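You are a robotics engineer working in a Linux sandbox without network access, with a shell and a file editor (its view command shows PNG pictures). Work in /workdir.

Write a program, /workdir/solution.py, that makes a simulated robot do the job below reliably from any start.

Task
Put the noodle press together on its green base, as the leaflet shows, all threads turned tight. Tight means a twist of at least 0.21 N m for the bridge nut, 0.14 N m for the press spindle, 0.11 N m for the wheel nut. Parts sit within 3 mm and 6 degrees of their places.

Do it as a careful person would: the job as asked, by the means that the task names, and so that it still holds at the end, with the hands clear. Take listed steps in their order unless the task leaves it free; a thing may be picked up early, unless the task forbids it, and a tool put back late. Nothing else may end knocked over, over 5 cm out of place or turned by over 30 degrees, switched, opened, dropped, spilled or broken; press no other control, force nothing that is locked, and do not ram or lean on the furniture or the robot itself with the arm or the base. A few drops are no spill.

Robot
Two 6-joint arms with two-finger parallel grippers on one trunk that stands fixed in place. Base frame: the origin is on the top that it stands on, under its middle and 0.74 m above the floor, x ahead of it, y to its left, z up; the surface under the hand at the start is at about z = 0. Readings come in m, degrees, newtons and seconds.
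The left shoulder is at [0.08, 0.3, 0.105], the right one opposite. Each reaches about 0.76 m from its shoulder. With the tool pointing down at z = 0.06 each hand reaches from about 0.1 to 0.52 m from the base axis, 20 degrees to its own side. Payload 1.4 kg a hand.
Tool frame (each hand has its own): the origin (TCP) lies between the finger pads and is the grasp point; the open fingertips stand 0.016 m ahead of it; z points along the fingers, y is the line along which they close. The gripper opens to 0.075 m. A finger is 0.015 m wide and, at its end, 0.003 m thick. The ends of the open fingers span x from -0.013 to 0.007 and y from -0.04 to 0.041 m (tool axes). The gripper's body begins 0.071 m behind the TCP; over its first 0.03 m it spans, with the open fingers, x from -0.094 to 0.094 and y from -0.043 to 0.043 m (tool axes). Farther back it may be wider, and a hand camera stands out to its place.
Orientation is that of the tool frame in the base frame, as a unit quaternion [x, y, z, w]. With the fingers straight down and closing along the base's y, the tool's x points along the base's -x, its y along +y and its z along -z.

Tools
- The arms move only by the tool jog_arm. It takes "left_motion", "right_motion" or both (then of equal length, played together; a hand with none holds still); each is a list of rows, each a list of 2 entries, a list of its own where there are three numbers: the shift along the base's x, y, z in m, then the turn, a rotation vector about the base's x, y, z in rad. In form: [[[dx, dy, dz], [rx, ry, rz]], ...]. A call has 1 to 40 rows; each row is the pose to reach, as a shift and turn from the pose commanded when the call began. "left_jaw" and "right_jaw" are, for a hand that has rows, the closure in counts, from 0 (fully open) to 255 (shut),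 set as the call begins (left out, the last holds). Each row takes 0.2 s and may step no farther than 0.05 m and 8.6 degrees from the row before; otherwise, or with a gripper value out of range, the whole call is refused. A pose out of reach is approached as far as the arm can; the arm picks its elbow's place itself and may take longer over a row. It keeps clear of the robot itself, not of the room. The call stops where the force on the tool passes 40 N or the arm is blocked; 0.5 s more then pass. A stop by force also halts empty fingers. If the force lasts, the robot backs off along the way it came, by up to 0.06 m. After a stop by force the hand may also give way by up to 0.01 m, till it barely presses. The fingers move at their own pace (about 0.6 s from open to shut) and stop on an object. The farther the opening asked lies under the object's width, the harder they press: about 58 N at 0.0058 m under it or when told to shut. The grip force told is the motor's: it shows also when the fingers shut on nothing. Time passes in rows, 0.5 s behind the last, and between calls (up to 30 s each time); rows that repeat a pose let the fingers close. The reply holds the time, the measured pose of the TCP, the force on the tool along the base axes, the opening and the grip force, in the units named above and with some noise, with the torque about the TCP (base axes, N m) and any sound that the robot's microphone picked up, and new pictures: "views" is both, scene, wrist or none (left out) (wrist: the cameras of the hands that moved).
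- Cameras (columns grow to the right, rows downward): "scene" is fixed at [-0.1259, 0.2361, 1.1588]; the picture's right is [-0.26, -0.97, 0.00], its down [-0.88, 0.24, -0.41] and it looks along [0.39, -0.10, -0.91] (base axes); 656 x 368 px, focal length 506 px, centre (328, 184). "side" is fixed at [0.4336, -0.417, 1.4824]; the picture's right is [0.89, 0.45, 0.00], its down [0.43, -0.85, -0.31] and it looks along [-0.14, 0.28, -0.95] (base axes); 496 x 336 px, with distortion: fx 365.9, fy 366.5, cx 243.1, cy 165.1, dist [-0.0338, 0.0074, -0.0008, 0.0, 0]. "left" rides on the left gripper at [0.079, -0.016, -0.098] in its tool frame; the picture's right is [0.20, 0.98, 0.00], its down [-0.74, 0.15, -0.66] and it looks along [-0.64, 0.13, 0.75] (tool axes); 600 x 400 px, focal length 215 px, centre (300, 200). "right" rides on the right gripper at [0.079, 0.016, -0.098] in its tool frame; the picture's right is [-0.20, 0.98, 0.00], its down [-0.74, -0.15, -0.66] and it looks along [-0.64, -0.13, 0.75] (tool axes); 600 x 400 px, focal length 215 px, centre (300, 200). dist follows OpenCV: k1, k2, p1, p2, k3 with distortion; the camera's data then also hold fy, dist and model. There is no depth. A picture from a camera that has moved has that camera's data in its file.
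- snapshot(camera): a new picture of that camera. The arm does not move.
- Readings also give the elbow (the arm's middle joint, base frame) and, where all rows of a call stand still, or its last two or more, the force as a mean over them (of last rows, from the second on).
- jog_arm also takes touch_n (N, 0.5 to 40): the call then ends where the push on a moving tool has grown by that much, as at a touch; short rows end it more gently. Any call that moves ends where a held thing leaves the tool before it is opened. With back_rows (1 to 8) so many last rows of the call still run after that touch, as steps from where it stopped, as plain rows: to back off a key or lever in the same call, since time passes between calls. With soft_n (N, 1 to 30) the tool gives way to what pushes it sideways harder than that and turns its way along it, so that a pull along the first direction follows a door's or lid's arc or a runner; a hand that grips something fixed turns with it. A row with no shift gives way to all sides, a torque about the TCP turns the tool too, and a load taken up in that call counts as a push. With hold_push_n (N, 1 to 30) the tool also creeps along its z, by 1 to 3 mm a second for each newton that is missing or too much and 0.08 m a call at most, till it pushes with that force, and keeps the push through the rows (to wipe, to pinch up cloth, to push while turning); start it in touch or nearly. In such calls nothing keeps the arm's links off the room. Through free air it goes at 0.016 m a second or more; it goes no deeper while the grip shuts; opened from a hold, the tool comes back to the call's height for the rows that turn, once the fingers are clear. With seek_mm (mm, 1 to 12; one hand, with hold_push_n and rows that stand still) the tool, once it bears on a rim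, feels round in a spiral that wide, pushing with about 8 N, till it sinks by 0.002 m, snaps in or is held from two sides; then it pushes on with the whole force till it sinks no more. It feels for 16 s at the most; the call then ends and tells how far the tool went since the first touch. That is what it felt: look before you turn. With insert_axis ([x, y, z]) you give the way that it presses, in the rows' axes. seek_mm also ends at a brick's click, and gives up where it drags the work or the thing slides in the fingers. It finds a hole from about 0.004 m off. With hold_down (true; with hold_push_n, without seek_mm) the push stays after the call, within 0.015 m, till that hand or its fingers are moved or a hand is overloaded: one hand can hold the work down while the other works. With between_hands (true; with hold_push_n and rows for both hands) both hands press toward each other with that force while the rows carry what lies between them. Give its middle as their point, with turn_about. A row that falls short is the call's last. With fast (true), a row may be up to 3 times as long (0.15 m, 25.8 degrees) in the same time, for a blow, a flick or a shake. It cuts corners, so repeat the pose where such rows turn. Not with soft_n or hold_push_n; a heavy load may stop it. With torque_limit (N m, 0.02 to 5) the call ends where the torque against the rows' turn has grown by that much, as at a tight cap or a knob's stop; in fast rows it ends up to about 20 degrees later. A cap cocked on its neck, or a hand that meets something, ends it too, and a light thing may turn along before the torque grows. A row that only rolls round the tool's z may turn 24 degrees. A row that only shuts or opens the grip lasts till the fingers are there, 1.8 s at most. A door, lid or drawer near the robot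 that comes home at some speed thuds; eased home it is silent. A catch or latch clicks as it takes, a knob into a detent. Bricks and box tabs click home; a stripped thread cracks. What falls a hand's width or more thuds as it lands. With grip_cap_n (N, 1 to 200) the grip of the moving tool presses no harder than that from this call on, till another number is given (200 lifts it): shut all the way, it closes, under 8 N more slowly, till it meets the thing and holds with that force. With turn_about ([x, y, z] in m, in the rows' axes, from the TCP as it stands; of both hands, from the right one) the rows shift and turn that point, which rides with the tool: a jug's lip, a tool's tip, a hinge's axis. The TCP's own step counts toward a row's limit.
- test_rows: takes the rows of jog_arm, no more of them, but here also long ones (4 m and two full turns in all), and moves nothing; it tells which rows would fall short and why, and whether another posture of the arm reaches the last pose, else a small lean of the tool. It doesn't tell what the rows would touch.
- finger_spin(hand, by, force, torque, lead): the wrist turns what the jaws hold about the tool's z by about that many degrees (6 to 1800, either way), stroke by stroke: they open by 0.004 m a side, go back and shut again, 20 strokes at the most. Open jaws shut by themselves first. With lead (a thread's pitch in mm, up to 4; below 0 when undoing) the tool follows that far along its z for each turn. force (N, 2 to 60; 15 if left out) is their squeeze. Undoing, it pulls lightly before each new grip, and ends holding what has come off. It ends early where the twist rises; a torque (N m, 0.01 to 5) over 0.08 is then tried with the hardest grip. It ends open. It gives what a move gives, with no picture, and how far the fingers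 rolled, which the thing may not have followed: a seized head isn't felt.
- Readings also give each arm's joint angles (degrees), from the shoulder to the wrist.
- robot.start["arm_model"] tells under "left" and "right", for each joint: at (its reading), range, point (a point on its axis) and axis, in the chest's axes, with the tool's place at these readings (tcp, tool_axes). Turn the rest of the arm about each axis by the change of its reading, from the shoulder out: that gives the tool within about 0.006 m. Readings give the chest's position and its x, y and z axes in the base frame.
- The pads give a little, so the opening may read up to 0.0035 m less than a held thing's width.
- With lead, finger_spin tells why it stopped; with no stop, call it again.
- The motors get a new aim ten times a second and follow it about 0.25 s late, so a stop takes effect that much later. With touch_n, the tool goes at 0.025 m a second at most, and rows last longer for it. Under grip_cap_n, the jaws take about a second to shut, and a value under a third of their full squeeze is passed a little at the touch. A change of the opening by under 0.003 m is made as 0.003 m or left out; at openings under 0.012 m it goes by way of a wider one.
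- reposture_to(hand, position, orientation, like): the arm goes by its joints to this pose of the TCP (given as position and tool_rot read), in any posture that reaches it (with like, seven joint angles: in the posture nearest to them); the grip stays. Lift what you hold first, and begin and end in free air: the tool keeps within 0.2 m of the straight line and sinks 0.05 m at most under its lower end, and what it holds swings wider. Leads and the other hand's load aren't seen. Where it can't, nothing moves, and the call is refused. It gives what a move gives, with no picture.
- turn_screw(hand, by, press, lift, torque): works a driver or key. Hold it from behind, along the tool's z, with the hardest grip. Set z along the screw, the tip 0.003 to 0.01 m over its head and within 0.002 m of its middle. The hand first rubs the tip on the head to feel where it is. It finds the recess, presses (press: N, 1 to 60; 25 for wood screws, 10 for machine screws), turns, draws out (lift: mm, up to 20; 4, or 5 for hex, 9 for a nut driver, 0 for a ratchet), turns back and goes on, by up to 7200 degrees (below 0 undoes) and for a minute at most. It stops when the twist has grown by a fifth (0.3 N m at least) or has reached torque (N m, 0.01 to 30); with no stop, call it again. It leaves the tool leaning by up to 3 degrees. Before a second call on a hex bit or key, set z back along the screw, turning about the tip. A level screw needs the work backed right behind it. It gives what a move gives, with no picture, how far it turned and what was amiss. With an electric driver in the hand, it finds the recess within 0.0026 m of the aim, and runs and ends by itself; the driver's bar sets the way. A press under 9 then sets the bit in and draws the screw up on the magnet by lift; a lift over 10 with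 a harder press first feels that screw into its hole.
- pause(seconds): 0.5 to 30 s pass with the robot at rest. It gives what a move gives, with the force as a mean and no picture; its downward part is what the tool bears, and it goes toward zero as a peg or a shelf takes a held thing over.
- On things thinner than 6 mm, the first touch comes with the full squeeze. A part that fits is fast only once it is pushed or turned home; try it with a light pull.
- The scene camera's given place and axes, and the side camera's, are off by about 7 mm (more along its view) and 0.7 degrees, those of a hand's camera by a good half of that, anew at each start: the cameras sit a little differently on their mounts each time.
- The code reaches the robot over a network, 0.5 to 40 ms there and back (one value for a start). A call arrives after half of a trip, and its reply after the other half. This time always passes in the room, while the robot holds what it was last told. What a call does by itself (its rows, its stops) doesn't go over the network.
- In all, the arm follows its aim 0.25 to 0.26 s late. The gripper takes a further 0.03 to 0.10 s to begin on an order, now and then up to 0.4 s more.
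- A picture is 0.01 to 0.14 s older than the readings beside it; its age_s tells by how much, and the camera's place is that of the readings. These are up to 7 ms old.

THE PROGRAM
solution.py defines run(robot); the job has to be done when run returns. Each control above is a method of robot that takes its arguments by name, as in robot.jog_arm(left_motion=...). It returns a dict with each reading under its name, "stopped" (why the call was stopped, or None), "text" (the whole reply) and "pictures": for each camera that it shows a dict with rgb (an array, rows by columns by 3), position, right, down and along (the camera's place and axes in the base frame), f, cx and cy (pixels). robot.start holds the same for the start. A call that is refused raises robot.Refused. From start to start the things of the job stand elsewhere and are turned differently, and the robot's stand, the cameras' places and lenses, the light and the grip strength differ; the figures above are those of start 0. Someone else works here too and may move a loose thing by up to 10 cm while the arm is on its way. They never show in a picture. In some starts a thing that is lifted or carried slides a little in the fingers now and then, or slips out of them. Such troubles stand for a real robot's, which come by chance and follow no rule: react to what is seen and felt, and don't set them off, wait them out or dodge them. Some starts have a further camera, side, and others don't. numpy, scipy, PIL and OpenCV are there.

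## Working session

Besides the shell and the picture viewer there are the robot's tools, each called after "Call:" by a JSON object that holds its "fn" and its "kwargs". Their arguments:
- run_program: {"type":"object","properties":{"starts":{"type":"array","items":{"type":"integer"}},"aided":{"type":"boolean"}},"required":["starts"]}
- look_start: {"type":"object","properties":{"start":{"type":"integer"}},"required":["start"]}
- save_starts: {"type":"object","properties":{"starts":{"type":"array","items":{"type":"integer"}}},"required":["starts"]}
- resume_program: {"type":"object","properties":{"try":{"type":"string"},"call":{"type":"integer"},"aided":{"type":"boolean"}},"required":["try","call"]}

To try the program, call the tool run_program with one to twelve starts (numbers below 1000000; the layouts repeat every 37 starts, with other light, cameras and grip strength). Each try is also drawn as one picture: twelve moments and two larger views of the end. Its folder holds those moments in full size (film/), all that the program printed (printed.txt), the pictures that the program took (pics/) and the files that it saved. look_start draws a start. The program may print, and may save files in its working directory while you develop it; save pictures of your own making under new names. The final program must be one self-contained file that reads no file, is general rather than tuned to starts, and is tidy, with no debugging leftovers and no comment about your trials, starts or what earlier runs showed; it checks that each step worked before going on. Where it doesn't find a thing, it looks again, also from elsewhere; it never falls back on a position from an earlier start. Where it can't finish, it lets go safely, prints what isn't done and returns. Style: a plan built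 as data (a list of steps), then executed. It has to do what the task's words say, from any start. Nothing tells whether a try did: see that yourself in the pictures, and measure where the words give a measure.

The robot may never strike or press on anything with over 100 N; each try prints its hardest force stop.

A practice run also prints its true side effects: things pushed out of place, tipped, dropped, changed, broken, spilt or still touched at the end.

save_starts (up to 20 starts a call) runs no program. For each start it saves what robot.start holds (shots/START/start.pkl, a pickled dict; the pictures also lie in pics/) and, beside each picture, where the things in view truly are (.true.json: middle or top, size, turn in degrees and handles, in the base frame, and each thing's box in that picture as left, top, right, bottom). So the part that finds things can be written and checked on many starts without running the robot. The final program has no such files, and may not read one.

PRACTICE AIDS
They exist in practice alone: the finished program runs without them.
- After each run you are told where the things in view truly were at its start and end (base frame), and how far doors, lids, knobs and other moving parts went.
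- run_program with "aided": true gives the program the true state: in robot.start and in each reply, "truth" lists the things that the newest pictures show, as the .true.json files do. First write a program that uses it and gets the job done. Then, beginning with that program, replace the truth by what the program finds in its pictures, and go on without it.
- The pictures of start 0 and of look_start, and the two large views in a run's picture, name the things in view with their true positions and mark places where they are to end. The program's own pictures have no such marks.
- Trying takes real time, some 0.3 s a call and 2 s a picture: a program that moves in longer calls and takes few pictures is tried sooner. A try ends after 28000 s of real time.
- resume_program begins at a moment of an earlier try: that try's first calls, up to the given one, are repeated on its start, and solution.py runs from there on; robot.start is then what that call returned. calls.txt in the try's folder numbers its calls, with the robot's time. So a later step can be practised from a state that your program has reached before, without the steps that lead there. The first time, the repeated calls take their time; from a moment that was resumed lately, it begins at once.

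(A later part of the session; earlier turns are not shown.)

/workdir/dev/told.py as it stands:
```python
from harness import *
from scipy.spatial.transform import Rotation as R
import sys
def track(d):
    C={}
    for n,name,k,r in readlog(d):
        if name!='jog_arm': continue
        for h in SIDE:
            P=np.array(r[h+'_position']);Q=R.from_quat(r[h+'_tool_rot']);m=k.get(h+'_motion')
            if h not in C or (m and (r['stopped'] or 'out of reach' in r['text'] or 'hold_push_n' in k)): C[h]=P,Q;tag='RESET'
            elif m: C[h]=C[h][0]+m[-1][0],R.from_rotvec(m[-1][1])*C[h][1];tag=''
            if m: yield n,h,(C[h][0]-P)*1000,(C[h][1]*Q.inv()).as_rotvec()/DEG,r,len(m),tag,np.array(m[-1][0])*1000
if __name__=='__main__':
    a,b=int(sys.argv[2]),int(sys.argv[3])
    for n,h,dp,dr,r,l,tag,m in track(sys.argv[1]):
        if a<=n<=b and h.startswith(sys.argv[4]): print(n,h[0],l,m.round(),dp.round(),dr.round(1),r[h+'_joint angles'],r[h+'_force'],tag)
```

```bash
cd /workdir; cat src/60_plan*
```

```text
# ---------------------------------------------------------------- choosing hand and grip

Hold = namedtuple("Hold", "pose width opening merit pinched")
Transfer = namedtuple("Transfer", "hand hold spin goal towed", defaults=[False])


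def holds(width, opening, low, tilts, radius=0.0, azimuths=(0,), merit=0.0, flat=False):
    """Ways to hold a thing (mm, degrees), with the best tilt first.

    The fingertips reach down to low.  They close on the thing's axis, or on a wall at that radius.
    """
    found = []
    for (rank, tilt), azimuth, side in product(enumerate(tilts), azimuths, (1, -1) if radius else (1,)):
        tool = turn(1, np.pi - tilt * DEG) @ shift(z=-6 * MM)
        depth = -carry(tool, FINGER[2:5] * MM)[:, 2].min()
        middle = turn(2, azimuth * DEG) @ shift(0, side * radius * MM, low * MM + depth)
        pinched = carry(middle, np.array([(0, 0, 1), (0, 0, -1), (1, 0, 0), (-1, 0, 0)][:4 if flat or radius else 2]) * 8 * MM)
        found.append(Hold(middle @ tool, width * MM, opening * MM, merit - 0.08 * rank, pinched))
    return found


def hooks(x, y, z, tilts, azimuths, rolls):
    """Ways to put the lowest point of the shut fingertips on a point of a thing (mm, degrees)."""
    return [Hold(shift(x * MM, y * MM, z * MM) @ turn(2, azimuth * DEG) @ turn(1, np.pi - tilt * DEG) @ turn(2, roll * DEG)
                 @ shift(-7 * MM * np.cos(roll * DEG), 0, -13.5 * MM), 0.0, 0.0, 0.0, None)
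            for tilt, azimuth, roll in product(tilts, azimuths, rolls)]


def slanted(straight, height, slants):
    """Holds that lean toward one finger's side, about a point of the thing's axis (mm, degrees)."""
    return [hold._replace(pose=shift(z=height * MM) @ turn(0, slant * DEG) @ shift(z=-height * MM) @ hold.pose)
            for hold, slant in product(straight, slants)]


@lru_cache(None)
def flank_holds(kind, tilts=(48, -42, 58, -56, 138, -132, 124, -120, 90, -90), play=12):
    """Ways to hold a round thing across its axis that keep the fingertips off the table however it rests."""
    width, top, found = HOLDS[kind][0].width, height_of(kind), []
    half = np.array([width / 2, 0, top / 2])
    for tilt, share in product(tilts, (0.5, 0.25, 0.75)[:3 if top > 0.04 else 1]):
        tool = shift(z=share * top) @ turn(1, np.pi - tilt * DEG) @ shift(z=-6 * MM)
        ahead = np.sign(tool[:3, 2].round(3))
        too_far = ((carry(tool, FINGER[2:5] * MM) - half * UP) * ahead).max(0) - half + 3.5 * MM
        found.append(Hold(shift(*-ahead * too_far.clip(0)) @ tool, width, min(width + play * MM, FULL_OPENING),
                          -abs(share - 0.5), (share * top + np.array([[8], [-8]]) * MM) * UP))
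    return found


def fallen_holds(kind):
    """Ways to hold a round thing that has fallen over: across its axis or, if it is short, from end to end."""
    top = height_of(kind)
    middle = shift(z=top / 2) @ turn(0, np.array([90, -90]) * DEG) @ shift(z=-max(6 * MM, 0.018 - HOLDS[kind][0].width / 2))
    pinched = np.array([(1, 0, 0), (-1, 0, 0), (0, 1, 0), (0, -1, 0)]) * 8 * MM + top / 2 * UP
    return flank_holds(kind) + [Hold(pose, top, top + 0.012, -0.3, pinched) for pose in middle if top + 0.012 < FULL_OPENING]


def moved(frame, given):
    """Holds that are given in some frame on the thing."""
    return [hold._replace(pose=frame @ hold.pose, pinched=carry(frame, hold.pinched)) for hold in given]


def lying_tows(kind):
    """Ways to grip a slender lying thing at a slant, from far off."""
    if height_of(kind) < 1.5 * HOLDS[kind][0].width:
        return []
    return [tow for hold in flank_holds(kind, (55, -55, 48, -48, 125, -125, 132, -132), 36)[::3]
            for tow in slanted([hold], height_of(kind) / 2 / MM, (25, -25, 42, -42))]


HOLDS = {
    "drip pan": holds(2.4, 18, 6, (15, 0, 30, -15, 45), radius=50.4),
    "noodle sieve": holds(2.6, 18, 15, (15, 0, 30, -15, 45), radius=46),
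    "short pillar": holds(23, 40, 34, (61, 58, 64, 40, 20, 0, -20)),
    "tall pillar": holds(23, 40, 48, (45, 55, 35, 65, 20, 0, -20)),
    "barrel yoke": holds(67, 75, 2.5, (30, 40, 20, 0, -20), azimuths=(42, -42, 0)),
    "noodle die": holds(54.6, 68, 6.5, (15, 30, 0, 45, -20)),
    "dough barrel": holds(53, 72, 28, (30, 45, 15, 0, 55, -20)),
    "wooden plunger": holds(40, 58, 63, (35, 45, 25, 60, 10, -10)),
    "thrust pad": holds(19.4, 34, 9.5, (30, 40, 20, 50, 0, -20)),
    "press bridge": holds(30, 48, 3, (30, 40, 20, 0, -20), flat=True)
    + holds(26, 44, 16, (30, 40, 50, 20, 0), azimuths=(30, 60, 90, -30, -60), merit=-0.4),
    "bridge nut": holds(28, 44, 4, (42, 35, 46, 25, 0, -20)),
    "press spindle": holds(26, 42, 31, (65, 55, 75, 45, 90, 35, 105, -60, -45, -75, -90, 120, 132)),
    "hand wheel": holds(9.5, 22, 2.5, (35, 42, 25, 0, -20), radius=40.7),
    "wheel nut": holds(24, 40, 3, (42, 35, 46, 25, 0, -20)),
}
# Ways to hold a bar that has landed upside down or on its side, such that the other hand can take it over.
UNDERHOLDS = {
    "barrel yoke": moved(attitudes("barrel yoke")[2], holds(67, 75, 7, (30, 40, 20, 0, -20), azimuths=(42, -42))),
    "press bridge": moved(attitudes("press bridge")[2], holds(30, 48, 13, (30, 40, 20, 0, -20), flat=True))
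    + moved(attitudes("press bridge")[1] @ shift(-0.05, 0.005), holds(13.4, 44, 16, (30, 40, 15, 0, -15), flat=True))
    + moved(attitudes("press bridge")[1] @ shift(0.05, 0.005), holds(13.4, 44, 16, (30, 40, 15, 0, -15), azimuths=[180], flat=True)),
}
# Ways to drag a thing that is out of reach of the holds: by a hole, by the rim, or gripped at a slant.
TOWS = {
    "barrel yoke": hooks(-ROD_X, 0, 7, (40, 44), range(-90, 91, 15), [0]),
    "press bridge": hooks(-ROD_X, 0, 11, (40, 44), range(-90, 91, 15), [0]),
    "hand wheel": hooks(-21, -12, 7, (46, 52, 58), (10, 20, 30, 40, 50), (90, -90)),
    "bridge nut": slanted(holds(28, 42, 9, (-20, 0, -32)), 12, (16, -16)),
    "wheel nut": slanted(holds(24, 38, 8, (-20, 0, -32)), 10, (16, -16)),
}
FOLDS = {"barrel yoke": 2, "press bridge": 2, "hand wheel": 6}
PARK = np.array([50, -25, 92, 70, 0, 0]) * DEG


def mirrored(hand, q):
    """A posture given for the left arm, for either arm."""
    return q * [SIDE[hand], 1, 1, 1, SIDE[hand], SIDE[hand]]


def hover(kind):
    """How far over its grip a hand is clear of a thing's top."""
    return max(0.05, 0.8 * height_of(kind))


def lift_for(world, thing):
    """How far a thing must go straight up to be free, also of a rod that it sits on."""
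    pose = inverse(world.pose(world.the("base"))) @ world.pose(thing)
    rods = carry(inverse(pose), np.array([(x * MM, 0, pose[2, 3] + 0.005) for x in (ROD_X, -ROD_X)]))
    on_rod = piece_distance(SHAPES[thing.kind][0], rods).min() < 0.006
    return max(hover(thing.kind), on_rod * (0.225 - pose[2, 3]))


def symmetries(kind, steps=36):
    count = FOLDS.get(kind, steps)
    return turn(2, np.arange(count) * 2 * np.pi / count)


def comfort(space, tools, rise, turning=False, slant=0.3):
    """How well the tool takes each pose and moves straight up from it, with a liking for much room and a straight wrist.

    Poses at which the fingers' line of closing slants more than allowed are out of the question.
    So is turning with the wrist bent almost square, where its axes line up.
    """
    ease = np.where(np.abs(tools[..., 2, 1]) < slant, 1.0, 0.0)
    if turning:
        ease *= np.abs(space.joints(tools)[..., 4]) < 72 * DEG
    for height in np.roll(np.linspace(0, rise, int(rise / 0.04) + 2), 1):
        ease[ease > 0] = np.minimum(ease[ease > 0], space.ease(shift(z=height) @ tools[ease > 0]))
    q = space.joints(shift(z=0.02) @ tools[ease > 0])
    balls = np.hstack([place_balls(shift(*-arm_root(hand)[:2]) @ tools[ease > 0], HAND_HULL) for hand in SIDE])
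    from_foot = (piece_distance(SHAPES["foot plate"][0], balls) - balls[..., 3]).min(-1)
    ease[ease > 0] += 0.7 + ramp(from_foot, -0.05, 0.04) + 10 * space.room(q) - 0.25 * q[:, 4] ** 2 - 0.05 * q[:, 5] ** 2
    return np.where(ease > 0, ease, -np.inf)


class Chooser:
    """Works out who takes a thing how, and whether it must be set down on the way."""

    def __init__(self, world, thing, spent=()):
        kind, upright = thing.kind, world.pose(thing)[2, 2] > 0.7
        self.world, self.thing, self.spent, self.fallen = world, thing, spent, kind in TUMBLING and not upright
        self.options = list(product(SIDE, fallen_holds(kind) if self.fallen else HOLDS[kind]))
        self.tows = TOWS.get(kind, []) if upright else lying_tows(kind)
        self.space = lru_cache(None)(lambda hand, opening: Space(world, hand, opening, None, [thing], mirrored(OTHER[hand], PARK)))
        self.spots, self.merits = self.free_spots(int(self.fallen or kind in LYING))
        self.leaving = lru_cache(None)(lambda i: self.rate_leaving(self.options[i], self.spots))
        self.taking = lru_cache(None)(lambda i: self.rate_spots(self.options[i], self.spots))

    def rate(self, option, poses, rise, spins=None, turning=False):
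        """The comfort of a hand and hold, for poses of the thing and each of its symmetries."""
        hand, hold = option
        tools = poses[..., None, :, :] @ (symmetries(self.thing.kind) if spins is None else spins) @ hold.pose
        return comfort(self.space(hand, hold.opening), tools, rise, turning, 0.3 if self.thing.holder else 0.15) + hold.merit / 2

    def free_spots(self, attitude):
        """Poses on the table with room round them, where the thing hasn't been yet; and how good each is."""
        kind, now = self.thing.kind, self.world.pose(self.thing)
        yaws = np.arange(0, 360 / FOLDS.get(kind, 1), 30) if kind in FOLDS or attitude == 1 else [0]
        x, y, yaw = np.array(list(product(np.arange(0.14, 0.56, 0.04), np.arange(-0.56, 0.57, 0.04), yaws))).T
        spots = shift(x, y) @ turn(2, yaw * DEG) @ attitudes(kind)[attitude]
        room = self.room_at(spots)
        free = (room > 0.014) & (np.abs((inverse(self.world.pose(self.world.the("base"))) @ spots)[:, :2, 3]) < [0.55, 0.33]).all(1)
        for place in self.spent:
            free &= np.hypot(x - place[0], y - place[1]) > 0.03
        return spots[free], 30 * np.minimum(room[free] - 0.03, 0) - length((spots[free] - now)[:, :2, 3])

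    def raised(self, option, spots):
        """Where to let go over spots of one attitude: a hand that leans far can't bring a squat thing all the way down."""
        tools = spots.reshape(-1, 1, 4, 4)[:1] @ symmetries(None) @ option[1].pose
        balls = place_balls(tools, np.vstack([PALM_BALLS, CAMERA_BALLS]))
        lowest = (balls[..., 2] - balls[..., 3]).min(-1).max(initial=-np.inf)
        squat = self.thing.kind in TUMBLING and height_of(self.thing.kind) < 0.025
        return shift(z=np.clip(0.008 - lowest, 0, 0.018 if squat else 0.003)) @ spots

    def rate_spots(self, option, spots):
        return self.rate(option, spots, hover(self.thing.kind), symmetries(self.thing.kind, 12)).max(1)

    def rate_leaving(self, option, spots):
        """How well a hand and hold suit leaving the thing at each spot."""
        raised = self.raised(option, spots)
        return self.rate_spots(option, raised) - 60 * (raised - spots)[:, 2, 3]

    def room_at(self, poses):
        """How far the thing would be from all others at each pose."""
        points, obstacles = carry(poses, body_balls(self.thing.kind)[::2, :3]), self.space("left", 0.0).obstacles
        return np.min([piece_distance(piece._replace(bore=0), carry(into, points)).min(-1)
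                       for pieces, into in obstacles for piece in pieces], 0)

    def choose(self, goal, rise, turning, allowed):
        """The next transfer, if there is one: to the goal (then its own goal is None), or to a spot on the table."""
        now, spins = self.world.pose(self.thing), symmetries(self.thing.kind)
        if self.thing.kind in BARS and now[2, 2] < 0.7:
            hand, hold, spin = self.easiest(UNDERHOLDS[self.thing.kind], now, spins, allowed)
            return Transfer(hand, hold, spin, None) if hand else self.tow(now, spins, allowed) or self.roll(now, allowed)
        takes = np.array([self.rate(option, now, lift_for(self.world, self.thing)) for option in self.options])
        put, ends = self.rate_standing() if self.fallen else (self.rate_goal(goal, rise, turning), [None] * len(takes))
        while takes.max() > 0 and put.max() > 0:
            take = takes.max(1)
            best = (take + put).argmax()
            weakest = min(take[best], put[best])
            relay = weakest < min(1.5, take.max() - 0.3, put.max() - 0.3) and self.relay(take, put, weakest + 0.3)
            if weakest < 0 and not relay:
                break
            best, spot = relay or (best, ends[best])
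            (hand, hold), spin = self.options[best], takes[best].argmax()
            if allowed(hand, now @ spins[spin] @ hold.pose):
                return Transfer(hand, hold, spins[spin], spot)
            takes[best, spin] = -np.inf
        if put.max() < 0:
            raise Trouble("neither hand can reach its place")
        return self.tow(now, spins, allowed) or self.roll(now, allowed)

    def easiest(self, choices, now, spins, allowed):
        """The hand, hold and spin with which the thing is reached best, if there are any."""
        backed, options = shift(z=np.array([[0], [-hover(self.thing.kind)]])), list(product(SIDE, choices))
        eases = [self.space(hand, hold.opening).ease(now @ spins @ hold.pose @ backed).min(0) for hand, hold in options]
        for ease, ((hand, hold), spin) in sorted(zip(np.ravel(eases), product(options, spins)), key=lambda pair: -pair[0]):
            if ease > 0 and allowed(hand, now @ spin @ hold.pose):
                return hand, hold, spin
        return None, None, None

    def roll(self, now, allowed):
        """A transfer that strokes over the thing's top, so that it rolls or slides toward more room or better reach."""
        kind, middle = self.thing.kind, middle_of(self.thing.kind, now)
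        half = carry(now, body_balls(kind)[:, :3])[:, 2].max() - middle[2]
        lying = abs(now[2, 2]) < 0.7
        ways = unit(np.cross(UP, now[:3, 2])) * [[1], [-1]] if lying else symmetries(None, 12)[:, :3, 0]
        awkward = np.min([np.abs(length((middle + 0.025 * ways - arm_root(hand))[:, :2]) - 0.33) for hand in SIDE], 0)
        way = ways[np.argmax(np.minimum(self.room_at(shift(*0.025 * ways.T) @ now), 0.025) - 0.5 * awkward * (awkward > 0.15))]
        top = inverse(now) @ shift(*middle + half * (UP - 0.4 * way))
        strokes = [hold._replace(pose=top @ hold.pose) for hold in hooks(0, 0, 0, (10, 30, 50, 62, 72), range(0, 360, 20), (0, 90, -90))]
        hand, hold, spin = self.easiest(strokes, now, symmetries(None, 1), allowed)
        return hand and Transfer(hand, hold, spin, shift(*way * (0.02 + half)) @ now, True)

    def tow(self, now, spins, allowed):
        """A transfer that drags the thing toward where an arm works best, as far as the way is clear."""
        hand, hold, spin = self.easiest(self.tows, now, spins, allowed)
        if not hand:
            return None
        inward, aside = (working_pose(hand) - now)[:3, 3], np.arange(-60, 61, 15)[:, None] * DEG
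        heading, way = np.arctan2(inward[1], inward[0]) + aside, np.arange(0, 0.125, 0.01)
        poses = shift(way * np.cos(heading), way * np.sin(heading)) @ now
        clear = ((self.room_at(poses) > min(self.room_at(now) - MM, 0.016))
                 & (self.space(hand, hold.opening).ease(poses @ spin @ hold.pose) > 0))
        gain = np.cumprod(clear, 1) * way * np.cos(aside)
        return Transfer(hand, hold, spin, poses.reshape(-1, 4, 4)[gain.argmax()], True)

    def meeting(self, giver):
        """A transfer by which the other hand takes the thing from this arm; its goal is where they meet."""
        kind, taker, grip = self.thing.kind, OTHER[giver.hand], inverse(self.world.local(self.thing))
        poses = tool_pose(giver.hand, mirrored(giver.hand, stock_postures())) @ inverse(grip)
        poses = poses[(length(poses[:, :3, 3] - [0.3, 0, 0.25]) < 0.2)]
        poses = poses[self.room_at(poses) > 0.03]
        backed, fingers = shift(z=np.array([[0], [-hover(kind)]])), place_balls(grip, hand_balls(giver.hand, giver.hold.opening))

        def rate(hand, opening, tools):
            space = self.space(hand, opening)
            q = space.joints(tools)
            return np.where(space.ease(tools @ backed).min(0) > 0.9, 30 * space.room(q) - q[:, 4] ** 2 - 0.3 * q[:, 3] ** 2, -np.inf)

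        giving, best = rate(giver.hand, giver.hold.opening, poses @ grip) - 3 * poses[:, 2, 3], (-np.inf, None)
        poses, giving = poses[giving > -np.inf], giving[giving > -np.inf]
        for hold, spin in product(HOLDS[kind], symmetries(kind)):
            if gaps_between(place_balls(spin @ hold.pose, hand_balls(taker, hold.opening)), fingers).min() > 0.003:
                rates = giving + rate(taker, hold.opening, poses @ spin @ hold.pose) + hold.merit
                if rates.max(initial=-np.inf) > best[0]:
                    best = rates.max(), Transfer(taker, hold, spin, poses[rates.argmax()])
        if not best[1]:
            raise BadGrip("the other hand can't take it over")
        return best[1]

    def rate_goal(self, goal, rise, turning):
        """How well each option suits a goal, at which the thing may have to be turned."""
        spins = symmetries(None if turning else self.thing.kind)
        rates = np.array([self.rate(option, goal, rise, spins, turning) for option in self.options])
        strokes = (rates > 0).sum(1) * 10
        return rates.max(1) + (np.where(strokes >= 70, (strokes - 110) / 60, -np.inf) if turning else 0)

    def rate_standing(self):
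        """How well each option suits standing the thing up on the table, and at which spot."""
        spots, merit = self.free_spots(0)
        merit -= 1.5 * length(spots[:, :2, 3] - [0.3, 0])
        spots, merit = spots[np.argsort(-merit)[:50]], -np.sort(-merit)[:50]
        rates = np.array([self.rate_leaving(option, spots) + merit for option in self.options])
        ends = [self.raised(option, spot) for option, spot in zip(self.options, spots[rates.argmax(1)])]
        return np.where(rates.max(1) > -np.inf, rates.max(1).clip(0.1), -np.inf), ends

    def relay(self, take, put, to_beat):
        """The option and spot for a change of grip, if its weakest part beats that rate."""
        first, second = self.by_spots(take, self.leaving), self.by_spots(put, self.taking)
        weakest = np.minimum(first.max(0), second.max(0))
        total = np.where(weakest > to_beat, first.max(0) + second.max(0) + weakest + self.merits, -np.inf)
        if total.max(initial=-np.inf) == -np.inf:
            return None
        best = first[:, total.argmax()].argmax()
        return best, self.raised(self.options[best], self.spots[total.argmax()])

    def by_spots(self, rates, at_spots):
        """For the best options of each hand, how good a transfer is that has its other end at each spot."""
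        table = np.full((len(rates), len(self.spots)), -np.inf)
        for hand in SIDE:
            for i in [i for i in np.argsort(-rates) if rates[i] > 0 and self.options[i][0] == hand][:4]:
                table[i] = 0.8 * np.minimum(at_spots(i), rates[i]) + 0.1 * (at_spots(i) + rates[i])
        return table

    def spot_for(self, hand, hold):
        """A spot at which to set the thing down as it is held now; near the middle, either hand can take it again."""
        held = hand, hold._replace(pose=inverse(self.world.local(self.thing)))
        for attitude in [1] if self.thing.kind in LYING else [0, 2] if self.thing.kind in BARS else [0, 1]:
            spots, merit = self.free_spots(attitude)
            merit += self.rate_leaving(held, spots) - 2 * length(spots[:, :2, 3] - [0.3, 0])
            if merit.max(initial=-np.inf) > -np.inf:
                return self.raised(held, spots[merit.argmax()])
        raise BadGrip("there is no spot to set it down at")


@lru_cache(None)
def stock_postures():
    low, high = np.array([[-100, -60, 35, -30, -72, -110], [130, 50, 150, 82, 72, 110]]) * DEG
    return np.random.default_rng(0).uniform(low, high, (30000, 6))


def viewpoint(world, space, point, distance, elevation, across=None):
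    """A posture from which a hand's camera sees the point well, if possible across a direction."""
    q = mirrored(space.hand, stock_postures())
    cameras = tool_pose(space.hand, q + space.error[:6]) @ world.mount(space.hand)
    seen, back = carry(inverse(cameras), point[None])[:, 0], cameras[:, :3, 3] - point
    merit = -10 * np.abs(length(back) - distance) - 2.5 * np.abs(np.arcsin(unit(back)[:, 2]) - elevation)
    merit -= 0.6 * joint_travel(q - world.stances[space.hand].q)
    if across is not None:
        merit += 2.5 * np.abs(np.cross(unit(back * [1, 1, 0]), unit(across * [1, 1, 0]))[:, 2])
    framed = (np.abs(seen[:, 0]) < 0.85 * seen[:, 2]) & (np.abs(seen[:, 1] + 0.5 * seen[:, 2]) < 0.2 * seen[:, 2])
    ranked = np.flatnonzero(framed)[np.argsort(-merit[framed])]
    ranked = ranked[space.room(q[ranked]) > 0.03][:60]
    if not len(ranked):
        raise Trouble("there is no place to look from")
    targets = point + np.array(list(product((-0.012, 0.012), (-0.012, 0.012), (0, 0.02))))
    for i in ranked:
        eye = cameras[i, :3, 3]
        hidden = balls_hide(space.robot, eye, targets + 0.06 * unit(back[i]))
        for pieces, into in space.obstacles:
            local = carry(into, np.vstack([eye, targets + 0.04 * unit(back[i])]))
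            hidden |= np.any([piece_entry(piece, local[0], local[1:]) < 1 for piece in pieces], 0)
        merit[i] -= 4 * hidden.mean()
    return q[ranked[merit[ranked].argmax()]]
```

```bash
cd /workdir/dev; export OMP_NUM_THREADS=1; python told.py 056_start164 140 160 l; echo; python told.py 056_start164 298 322 l; echo; python told.py 056_start165 722 731 r;  echo; python told.py 056_start162 496 512 r
```

```text
140 l 1 [0 0 0] [  1. -13.  26.] [-3.6 -1.6 -1.1] [55.1, 29.7, 0.0, 83.0, 39.0, 77.8, -16.5] [-0.2, -0.3, -0.1] 
141 l 4 [ 0.  0. 22.] [ -1. -12.  26.] [-3.5 -1.5 -1.2] [55.0, 29.3, 0.0, 78.5, 43.8, 77.8, -16.6] [-0.1, -0.3, -1.0] 
143 l 1 [0. 0. 0.] [ -1. -13.  25.] [-3.6 -1.3 -1.2] [54.9, 29.3, 0.0, 78.2, 44.1, 77.7, -16.7] [0.2, -0.1, -0.3] 
144 l 26 [144. 214.  17.] [ -3. -10.  15.] [ 0.8 -2.8 -0.8] [31.0, 1.4, 0.0, 127.0, -10.2, 108.6, 15.9] [0.0, 0.1, 0.2] 
145 l 1 [0 0 0] [ -3. -10.  15.] [ 0.8 -2.8 -0.8] [31.0, 1.4, 0.0, 127.0, -10.2, 108.6, 15.9] [-0.4, -0.1, -0.6] 
146 l 5 [ -4.   3. -47.] [ -1. -13.  17.] [ 0.5 -3.3 -1.2] [30.4, 6.1, 0.0, 133.3, -19.4, 107.7, 15.8] [-0.7, 0.3, 0.9] 
147 l 1 [0 0 0] [ -1. -13.  17.] [ 0.5 -3.3 -1.2] [30.5, 6.1, 0.0, 133.3, -19.4, 107.7, 15.8] [0.3, -0.1, 1.1] 
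148 l 4 [  2.  -2. -13.] [ -3. -12.  18.] [ 0.2 -3.7 -1.2] [30.4, 9.0, 0.0, 134.0, -23.1, 107.6, 15.8] [-1.1, 0.3, -0.2] 
149 l 1 [-1.  0.  1.] [ -2. -12.  20.] [ 0.5 -3.6 -0.9] [30.4, 8.9, 0.0, 134.8, -24.3, 107.2, 15.7] [0.7, -1.1, -0.9] 
150 l 1 [0. 0. 2.] [ -2. -13.  22.] [ 0.2 -3.8 -0.6] [30.4, 8.9, 0.0, 134.8, -24.2, 107.4, 15.4] [-0.5, 0.1, -1.2] 
151 l 1 [ 1. -0.  2.] [ -1. -12.  23.] [ 0.2 -3.7 -0.6] [30.6, 8.6, 0.0, 134.8, -24.0, 107.7, 15.8] [-0.7, -0.5, -0.5] 
152 l 1 [0. 0. 0.] [ -1. -13.  22.] [ 0.1 -3.8 -0.9] [30.6, 8.5, 0.0, 134.4, -23.3, 108.0, 15.9] [0.3, 0.2, -0.6] 
153 l 6 [ 1.  1. 51.] [ -0. -14.  27.] [-0.1 -4.4 -0.7] [30.5, 2.3, 0.0, 128.2, -10.0, 107.9, 16.0] [-0.3, 0.1, -1.2] 
154 l 1 [0 0 0] [ -0. -14.  27.] [-0.1 -4.4 -0.7] [30.5, 2.3, 0.0, 128.2, -10.1, 107.9, 16.0] [-0.5, 0.2, 0.0] 
155 l 16 [-104. -128.  188.] [ -2. -14.  22.] [-2.  -3.1 -1.2] [44.9, -5.6, 0.0, 93.1, 29.0, 85.4, 3.0] [0.1, 0.1, -0.6] 
157 l 1 [0 0 0] [ -2. -14.  22.] [-2.  -3.1 -1.2] [44.9, -5.6, 0.0, 93.1, 29.0, 85.5, 3.0] [-1.1, 0.0, -1.1] 
158 l 4 [ -3.  -0. -17.] [ -1. -12.  22.] [-2.2 -3.2 -1.3] [45.6, -5.6, 0.0, 96.0, 27.7, 85.9, 2.5] [0.7, -0.2, 0.2] 
159 l 1 [0 0 0] [ -1. -12.  22.] [-2.3 -3.4 -1.3] [45.6, -5.6, 0.0, 96.0, 27.7, 85.9, 2.5] [0.4, 0.0, 0.6] 
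160 l 1 [ 0.  1. -6.] [ -1. -12.  25.] [-2.8 -3.7 -1.2] [45.5, -6.0, 0.0, 97.9, 26.4, 85.9, 2.5] [1.4, -1.6, 1.3] 

298 l 1 [0 0 0] [ 5. -4. 11.] [-2.7 -1.8 -0.4] [70.8, 10.8, 0.0, 109.2, 28.6, 89.7, 6.0] [-0.2, -0.1, 0.4] 
299 l 4 [ -0.  -1. -16.] [ 6. -3. 13.] [-2.9 -1.6  0. ] [71.1, 11.9, 0.0, 112.2, 24.3, 90.0, 5.9] [0.4, 0.3, -0.7] 
300 l 1 [1. 0. 2.] [ 6. -3. 15.] [-3.  -1.7  0.2] [70.9, 11.9, 0.0, 112.2, 24.3, 89.9, 5.9] [0.3, -0.6, 0.4] 
301 l 1 [0. 0. 0.] [ 6. -3. 15.] [-3.1 -1.6  0.1] [71.0, 11.9, 0.0, 112.2, 24.3, 90.1, 6.0] [0.7, 0.7, -0.5] 
302 l 6 [ 0.  0. 50.] [  9. -12.  27.] [-5.3 -2.5  0.2] [71.0, 9.7, 0.0, 105.3, 35.9, 90.0, 6.0] [-0.3, -0.2, -2.0] 
303 l 1 [0 0 0] [  9. -12.  27.] [-5.3 -2.5  0.2] [71.0, 9.7, 0.0, 105.3, 35.9, 90.0, 6.0] [0.2, 0.5, -2.5] 
304 l 14 [171. -28.  81.] [ 8. -7. 24.] [-4.7 -2.5 -0.3] [51.1, 34.3, 0.0, 52.6, 61.4, 78.9, -10.9] [-3.1, 2.9, -4.6] 
306 l 1 [0 0 0] [ 8. -7. 24.] [-4.6 -2.6 -0.2] [51.0, 34.3, 0.0, 52.6, 61.4, 78.9, -10.9] [-1.0, 1.5, -2.2] 
307 l 4 [ -0.   5. -17.] [ 8. -7. 28.] [-5.1 -3.  -0.1] [50.8, 34.3, 0.0, 56.9, 59.3, 78.9, -12.1] [0.9, -1.0, -1.3] 
308 l 1 [0 0 0] [ 8. -7. 28.] [-5.1 -3.  -0.2] [50.8, 34.3, 0.0, 56.9, 59.3, 78.9, -12.1] [0.1, -1.0, -2.2] 
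309 l 4 [-0.  0. -1.] [ 8. -9. 29.] [-5.3 -3.2  0.1] [50.6, 32.8, 0.0, 60.0, 57.0, 78.7, -12.1] [1.1, -1.4, -2.1] 
310 l 1 [-0. -2. -0.] [ 8. -9. 30.] [-5.6 -3.4 -0. ] [50.8, 32.8, 0.0, 60.1, 56.7, 79.1, -11.6] [-2.0, 1.4, -3.8] 
311 l 4 [  0.  -0. -11.] [  8. -10.  29.] [-5.4 -3.3 -0. ] [50.8, 32.1, 0.0, 63.5, 53.8, 79.0, -11.6] [1.1, -0.5, -2.3] 
312 l 1 [-0. -1. -4.] [  9. -10.  27.] [-5.2 -3.2  0. ] [50.9, 31.8, 0.0, 64.6, 52.8, 79.0, -11.5] [1.6, -1.9, -0.9] 
313 l 1 [ 0. -0. -2.] [ 8. -8. 25.] [-5.  -3.1 -0.1] [50.9, 31.8, 0.0, 64.8, 52.3, 79.0, -11.4] [1.9, -2.1, 0.6] 
314 l 1 [-0.  1. -2.] [ 7. -8. 23.] [-4.6 -2.7 -0.2] [50.8, 31.2, 0.0, 65.8, 51.4, 79.0, -11.4] [3.5, -2.8, 1.1] 
315 l 1 [-1.  0. -2.] [ 7. -8. 21.] [-4.4 -2.6 -0. ] [50.9, 30.8, 0.0, 66.5, 50.8, 79.0, -11.4] [1.4, -1.7, 0.1] 
316 l 1 [0 0 0] [ 7. -8. 22.] [-4.4 -2.6 -0. ] [50.9, 30.9, 0.0, 66.5, 50.9, 79.0, -11.4] [0.9, -0.9, 0.5] 
317 l 1 [0 0 0] [ 7. -8. 22.] [-4.4 -2.6 -0. ] [50.9, 30.9, 0.0, 66.5, 50.9, 79.0, -11.4] [0.5, -1.2, 1.0] 
318 l 1 [ 1. -1.  8.] [ 9. -8. 29.] [-5.3 -3.2  0.1] [50.9, 30.5, 0.0, 66.9, 50.4, 79.0, -11.4] [-1.4, 2.4, -4.1] 
319 l 1 [-1. -2.  0.] [  7. -10.  29.] [-5.3 -3.2 -0. ] [51.0, 30.5, 0.0, 66.9, 50.4, 79.0, -11.3] [-0.3, 0.0, -2.9] 
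320 l 1 [-1. -1. -1.] [  8. -10.  29.] [-5. -3. -0.] [51.2, 30.5, 0.0, 66.9, 50.4, 79.1, -11.1] [-0.1, 0.3, -2.4] 
321 l 1 [ 1.  0. -1.] [  8. -10.  26.] [-4.9 -3.  -0.1] [51.1, 30.9, 0.0, 65.9, 51.3, 79.1, -11.2] [-1.0, 1.6, -2.3] 
322 l 1 [-0. -0. -2.] [  8. -10.  24.] [-4.7 -3.  -0. ] [51.1, 30.8, 0.0, 65.9, 51.3, 79.1, -11.1] [-0.4, -0.6, -1.8] 

722 r 1 [0 0 0] [-5. -2.  1.] [ 0.7 -0.9  1. ] [42.3, 31.1, 0.0, 65.0, 27.6, 22.4, -40.8] [4.4, 4.3, 2.1] 
723 r 27 [-18.   7. -22.] [ -6.   0. -19.] [-5.7  1.6  1.6] [74.9, 33.9, 0.0, 58.9, 36.0, 158.1, 38.9] [-0.6, -4.8, 1.7] 
724 r 4 [ 5. -3. 48.] [-2. -1. 26.] [ 2.  -2.4 -0.3] [74.8, 34.6, 0.0, 56.9, 38.2, 158.7, 39.9] [-2.1, -5.7, -7.4] 
725 r 4 [ -1.   0. -17.] [-3. -1. 10.] [-1.2 -0.9  0.4] [74.8, 34.9, 0.0, 56.2, 39.2, 158.4, 40.3] [-2.4, 0.8, -0.1] 
726 r 5 [ 0.  1. 14.] [-3. -1. 23.] [ 0.  -1.9  0.5] [74.6, 37.0, 0.0, 51.6, 44.1, 157.9, 41.3] [-2.2, -6.5, -7.8] 
727 r 5 [ 1.  2. 14.] [-3.  0. 36.] [ 2.3 -3.4  0.4] [74.5, 40.8, 0.0, 43.3, 52.1, 157.3, 42.1] [-3.0, -8.3, -8.7] 
728 r 6 [ 1.  3. 14.] [-3.  2. 48.] [ 5.4 -4.7  0. ] [74.3, 46.9, 0.0, 30.3, 62.0, 156.3, 41.9] [-2.4, -9.7, -11.8] 
729 r 5 [ -0.  -3. -39.] [-3. -1. 12.] [-1.  -1.7  0.2] [74.1, 48.3, 0.0, 27.6, 64.6, 155.3, 42.6] [-1.4, -4.6, -4.2] 
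730 r 1 [0. 0. 0.] [-4. -1.  5.] [ 0.1 -0.6  0. ] [74.2, 49.6, 0.0, 24.1, 65.4, 156.2, 40.3] [0.2, 0.7, 0.9] 
731 r 6 [-2. -7. 14.] [-2.  1. -8.] [-1.5  0.1 -0.2] [74.3, 50.3, 0.0, 16.3, 70.2, 156.3, 39.7] [-0.7, -2.2, 0.7] 

496 r 6 [-1. -0. 49.] [ 3. -0.  4.] [-0.  -0.3 -0.2] [16.3, 9.3, 0.0, 118.5, 3.0, 94.0, 4.4] [1.4, 0.9, -1.6] 
497 r 1 [0 0 0] [ 3. -0.  4.] [-0.  -0.2 -0.2] [16.3, 9.3, 0.0, 118.5, 3.0, 94.0, 4.4] [0.0, -0.7, -0.4] 
498 r 22 [-135.  270.  191.] [-27. -20. -13.] [-6.1  6.   0.6] [41.2, 42.8, 0.0, 20.5, 75.6, 45.7, -52.2] [-0.7, 0.3, -2.6] 
500 r 1 [0 0 0] [-27. -20.  -8.] [-5.5  5.3  0.6] [41.2, 42.8, 0.0, 21.2, 75.6, 45.7, -52.2] [-4.0, -2.0, -5.8] 
501 r 7 [-32. -21. -28.] [-2.  1. -0.] [-0.1 -0.9  0.3] [41.9, 32.0, 0.0, 43.1, 81.0, 45.4, -51.7] [4.4, 2.4, 1.9] 
502 r 1 [0 0 0] [-1.  1. -5.] [-0.6 -0.3  0.3] [41.9, 31.5, 0.0, 42.8, 80.8, 45.5, -51.8] [1.5, 0.8, 1.2] 
503 r 5 [26. 21.  6.] [ 9. 10.  7.] [ 2.5 -4.2  0.4] [41.7, 29.7, 0.0, 49.0, 71.4, 45.6, -50.7] [-3.4, -3.4, -0.8] 
504 r 4 [11.  9.  7.] [19. 19. 14.] [ 5.1 -7.7  0.7] [41.8, 29.9, 0.0, 48.7, 71.4, 45.7, -50.1] [-5.5, -6.3, -3.9] 
505 r 4 [11.  8.  6.] [29. 28. 20.] [  7.6 -10.9   1.4] [41.6, 29.5, 0.0, 49.4, 70.7, 45.8, -50.0] [-7.4, -7.5, -2.9] 
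506 r 4 [9. 9. 6.] [38. 36. 27.] [ 10.1 -14.1   1.9] [41.8, 29.6, 0.0, 49.4, 70.6, 45.8, -50.0] [-7.8, -10.0, -1.8] 
507 r 4 [10.  8.  7.] [47. 43. 33.] [ 12.2 -17.1   2.2] [41.7, 29.8, 0.0, 49.0, 70.7, 45.6, -50.1] [-3.7, -8.4, 3.2] 
508 r 4 [ 7.  6. -5.] [53. 48. 28.] [ 12.1 -18.1   2. ] [41.5, 31.0, 0.0, 47.5, 71.6, 44.7, -50.0] [-10.8, -12.7, 0.1] 
509 r 4 [ 6.  5. -5.] [59. 47. 23.] [ 11.6 -18.9   1.4] [41.6, 32.7, 0.0, 45.0, 72.3, 43.7, -49.6] [-8.8, -12.4, 1.3] 
510 r 4 [ 6.  1. -5.] [65. 43. 18.] [ 10.5 -20.    0.2] [41.5, 34.0, 0.0, 43.7, 72.3, 41.7, -49.6] [-10.6, -10.6, 2.7] 
511 r 4 [ 7. -3. -5.] [71. 38. 14.] [  9.8 -21.   -0.5] [41.2, 34.5, 0.0, 43.7, 72.1, 40.3, -49.8] [-10.7, -11.2, 3.0] 
512 r 1 [0 0 0] [71. 38. 14.] [  9.7 -20.8  -0.5] [41.2, 34.5, 0.0, 43.7, 72.1, 40.3, -49.8] [-11.8, -11.3, 3.5] 
```

```bash
cd /workdir; cat runs/056_start158/printed.txt; grep -n "" runs/056_start158/notes.txt | awk -F: '{print}' | grep -n -i -A60 "STATE 4[01]" | cut -c1-230 | head -90
```

```text
(no output)
```

```bash
cd /workdir; cat runs/056_start162/printed.txt; grep -B8 -A30 "STATE 497" runs/056_start162/notes.txt | cut -c1-260; cat dev/harness.py | cut -c1-260
```

```text
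import pickle, sys, os, time, io, traceback
import lib
from lib import *
np.set_printoptions(suppress=True,linewidth=200)
Job.wanted=None;Job.views=[]
class Rec:
    def __init__(s,robot,n=0): s.robot=robot;s.n=n;s.log=[];s.start=robot.start;s.Refused=robot.Refused;s.truth=robot.start.get('truth');s.last=robot.start
    def __getattr__(s,name):
        if name.startswith('__'): raise AttributeError(name)
        def call(**k):
            t=time.time();r=getattr(s.robot,name)(**k);s.n+=1;r['wall']=(t,time.time()-t)
            if r.get('pictures') and 'truth' in r: s.truth=r['truth']
            if 'time' in r: s.last=r
            if name=='jog_arm' and extra(r) and not r['pictures']: note(s.n,'!!',extra(r)[:200])
            with open('log.pkl','ab') as f: pickle.dump((s.n,name,k,{a:b for a,b in r.items() if a!='pictures'}),f)
            return r
        return call
class P(pickle.Pickler):
    def persistent_id(s,o): return 'robot' if isinstance(o,Rec) or (isinstance(o,type) and o.__name__=='Refused') else None
class U(pickle.Unpickler):
    robot=None
    def persistent_load(s,i): return s.robot
def dump(o,f):
    with open(f,'wb') as g: P(g).dump(o)
def undump(f,robot=None):
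    u=U(open(f,'rb'));u.robot=robot;return u.load()
def readlog(d):
    f=open(f'/workdir/runs/{d}/log.pkl','rb');o=[]
    while True:
        try:o.append(pickle.load(f))
        except EOFError: return o
def note(*a):
    with open('notes.txt','a') as f: print(*a,file=f)
def mm(v): return (np.asarray(v)*1000).round(1)
def six(s): return np.r_[s[:3]*1000,s[3:]/DEG].round(1)
def slim(v):
    import copy
    u=copy.copy(v);u.white=np.float32(v.raw.reshape(-1,3).max(0)/v.rgb.reshape(-1,3).max(0));u.rgb=u.open=None;return u
def fat(w,v):
    v.develop(v.white);v.mask_gripper(w.mount(v.camera) if v.camera in SIDE else None);return v
def dumpviews(s,views,name):
    k=s.world.kept,getattr(s,'views',[]);s.world.kept=s.views=[];dump((s,[slim(v) for v in views]),name);s.world.kept,s.views=k
def loadviews(f):
    j,V=undump(f);return j,[fat(j.world,v) for v in V]
def wrap_method(cls,name,after=None,before=None):
    old=getattr(cls,name)
    def new(s,*a,**k):
        if before: before(s,*a)
        r=old(s,*a,**k)
        if after: after(s,r,*a)
        return r
    setattr(cls,name,new)
def say(b,tag):
    arm=b.arm;r=arm.reply;h=arm.hand
    note(arm.robot.n,tag,mm(b.offset),round(b.swung/DEG),r[h+'_force'],r[h+'_torque'][2],mm(r[h+'_gripper_width']),r[h+'_finger_force'])
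def tilt(hold): return round(np.degrees(np.arccos(-hold.pose[2,2]))*-np.sign(hold.pose[2,0]+1e-9))
def trace():
    lib.print=lambda *a:note('TROUBLE',*a)
    old=Job.study
    def study(s,views):
        n=s.robot.n;dumpviews(s,views,f'look{n:04d}.pkl');f=getattr(s,'focus',None);b=f and s.world.local(f);A={t:(t.anchor,s.world.local(t)) for t in s.world.things}
        r=old(s,views);M=[(t.kind,mm((s.world.local(t)-A[t][1])[:2,3]).tolist()) for t in A if t is not f and length((s.world.local(t)-A[t][1])[:3,3])>0.006]
        note(n,'look',''.join(v.camera[0] for v in views),'sup %.2f'%r.get(f,-1),'base %.2f'%r.get(s.world.the('base'),-1),f and six(step_between(b,s.world.local(f))),'ALT' if f and A[f][0] is not f.anchor else '',*(['OTHERS',M] if M else []))
        return r
    Job.study=study
    om=lib.map_table
    def mt(w,V):
        j=Job.__new__(Job);j.world=w;dumpviews(j,V,'survey.pkl');return om(w,V)
    lib.map_table=mt
    wrap_method(Job,'survey',lambda s,r:(note('lost',[t.kind for t in s.world.things if t.lost]),save(s,'survey')))
    wrap_method(Job,'do',lambda s,r,step:(note('PLACED',step.kind,mm(middle_of(step.kind,s.world.pose(s.wanted))-middle_of(step.kind,s.place_of(step))),[t for t in tr(s,step.kind) if t[2][0]>0.01]),save(s,'done %d'%PLAN.index(step))),lambda s,step:note('STEP',
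    for m in ('take','fit','screw'): wrap_method(Job,m,None,lambda s,step,thing,*a:setattr(s,'focus',thing))
    wrap_method(Job,'screw',None,lambda s,*a:save(s,'screw'))
    wrap_method(Job,'find',lambda s,r,t:note(s.robot.n,'FOUND',middle_of(t.kind,s.world.pose(t)).round(3),s.world.pose(t)[:3,2].round(2),tr(s,t.kind)),lambda s,t:(note(s.robot.n,'FIND'),save(s,'find')))
    wrap_method(Job,'pick',lambda s,r,t,x:save(s,'picked %.1f'%mm(s.arms[x.hand].opening)),lambda s,t,x:note(s.robot.n,'choose',x.hand,tilt(x.hold),'' if x.goal is None else x.goal[:2,3].round(2)))
    wrap_method(Berth,'insert',lambda b,r,*a:say(b,'inserted'))
    off=lambda b,p:mm(middle_of(b.thing.kind,b.world.pose(b.thing))-middle_of(b.thing.kind,p))
    wrap_method(Berth,'centre',lambda b,r,p:note(b.arm.robot.n,'centred',b.was,off(b,p),b.arm.read('force')),lambda b,p:setattr(b,'was',off(b,p)))
    wrap_method(Berth,'key',lambda b,r:say(b,'keyed'))
    wrap_method(Berth,'start_thread',lambda b,r:say(b,'pulled'))
    wrap_method(Berth,'tighten',lambda b,r,*a:say(b,'TIGHT 0'),lambda b,*a:note('stroke',b.arm.hand,tilt(b.arm.hold),round(b.stroke/DEG)))
    wrap_method(Berth,'swing',lambda b,r,a,e,*x:a==0 and -e<b.stroke and note(b.arm.robot.n,'twist %.2f'%b.arm.read('torque')[2],b.arm.read('finger_force')))
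    wrap_method(Berth,'feel',lambda b,r:say(b,'FELT %s'%mm(b.heights)),lambda b:say(b,'FEEL %s'%mm(b.heights)))
    wrap_method(Berth,'withdraw',lambda b,r:say(b,'WITHDRAWN %s'%r))
    wrap_method(Job,'tow',None,lambda s,t,x:note(s.robot.n,'TOW',x.hand,s.world.pose(t)[:2,3].round(3),x.goal[:2,3].round(3)))
    wrap_method(Job,'find_on_base',lambda s,r,st,t:note(s.robot.n,'ON BASE',not t.lost,t.fitted,s.world.pose(t)[:3,3].round(3),tr(s,t.kind)))
    omv=lib.mark_vote
    def mv(*a): r=omv(*a);note('vote %.1f'%r);return r
    lib.mark_vote=mv
    ob=lib.follow_base
    def fb(w,*a): r=ob(w,*a);note('BASE SOUGHT',mm(r),w.pose(w.the('base'))[:2,3].round(3));return r
    lib.follow_base=fb
def save(job,tag):
    k=job.views;job.views=[];dump(job,f'state{job.robot.n:04d}.pkl');job.views=k;note(job.robot.n,'STATE',tag,'t=%.0f'%job.robot.last['time'])
def resume(robot,d,n):
    r=Rec(robot,n);job=undump(f'/workdir/runs/{d}/state{n:04d}.pkl',r);job.mishaps=Trouble,robot.Refused,ValueError;trace();return job
def tr(job,kind):
    return [(t['centre'],t['tilt'],t['foot_top_z'],t['yaw']) for t in (job.robot.truth or []) if t['name']==kind]
def extra(r):
    return ' | '.join(l for l in r['text'].split('\n') if not l.startswith(('time','left_','right_','chest','head pan','left joints','right joints','stops so far')))
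def guarded(f):
    def run(robot):
        try: f(robot)
        except Exception: note(traceback.format_exc()[-900:])
    return run
```

```bash
cd /workdir; ls runs/056_start158 runs/056_start162 | head -60; ls runs | head -40; cat dev/brief.py
```

```text
runs/056_start158:
calls.txt
film
film.png
log.pkl
notes.txt
printed.txt
solution.py
survey.pkl

runs/056_start162:
calls.txt
film
film.png
log.pkl
notes.txt
printed.txt
solution.py
state0037.pkl
state0047.pkl
state0073.pkl
state0087.pkl
state0110.pkl
state0121.pkl
state0140.pkl
state0150.pkl
state0176.pkl
state0203.pkl
state0223.pkl
state0246.pkl
state0257.pkl
state0284.pkl
state0298.pkl
state0313.pkl
state0325.pkl
state0341.pkl
state0354.pkl
state0375.pkl
state0389.pkl
state0415.pkl
state0426.pkl
state0445.pkl
state0458.pkl
state0483.pkl
state0497.pkl
state0559.pkl
state0620.pkl
state0649.pkl
state0670.pkl
state0738.pkl
state0748.pkl
state0765.pkl
state0852.pkl
state0868.pkl
state0903.pkl
state0928.pkl
state0986.pkl
state1001.pkl
state1019.pkl
state1033.pkl
003_start0
004_start0
005_start0
006_start0
006_start1
006_start10
006_start11
006_start2
006_start3
006_start4
006_start5
006_start6
006_start7
006_start8
006_start9
007_start0
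007_start4
007_start5
007_start9
008_start0
009_start0
009_start4
009_start5
009_start9
010_start0
011_start0
012_start0
013_start0
014_start0
014_start1
014_start2
014_start3
015_start0
015_start1
015_start2
015_start3
016_start3
017_start3
018_start0
018_start2
import sys,glob,re,itertools
for d in sorted(glob.glob('/workdir/runs/%s_start*'%sys.argv[1])):
    try: L=[l.strip()[8:] for l in open(d+'/notes.txt') if l.startswith('TROUBLE')]+['CRASH']*('Traceback' in open(d+'/notes.txt').read())
    except OSError: L=[l.strip() for l in open(d+'/printed.txt') if l.strip()]
    print(d.split('start')[-1],' | '.join(k[:70]+(' x%d'%n if n>1 else '') for k,n in ((k,len(list(g))) for k,g in itertools.groupby(L))))
```

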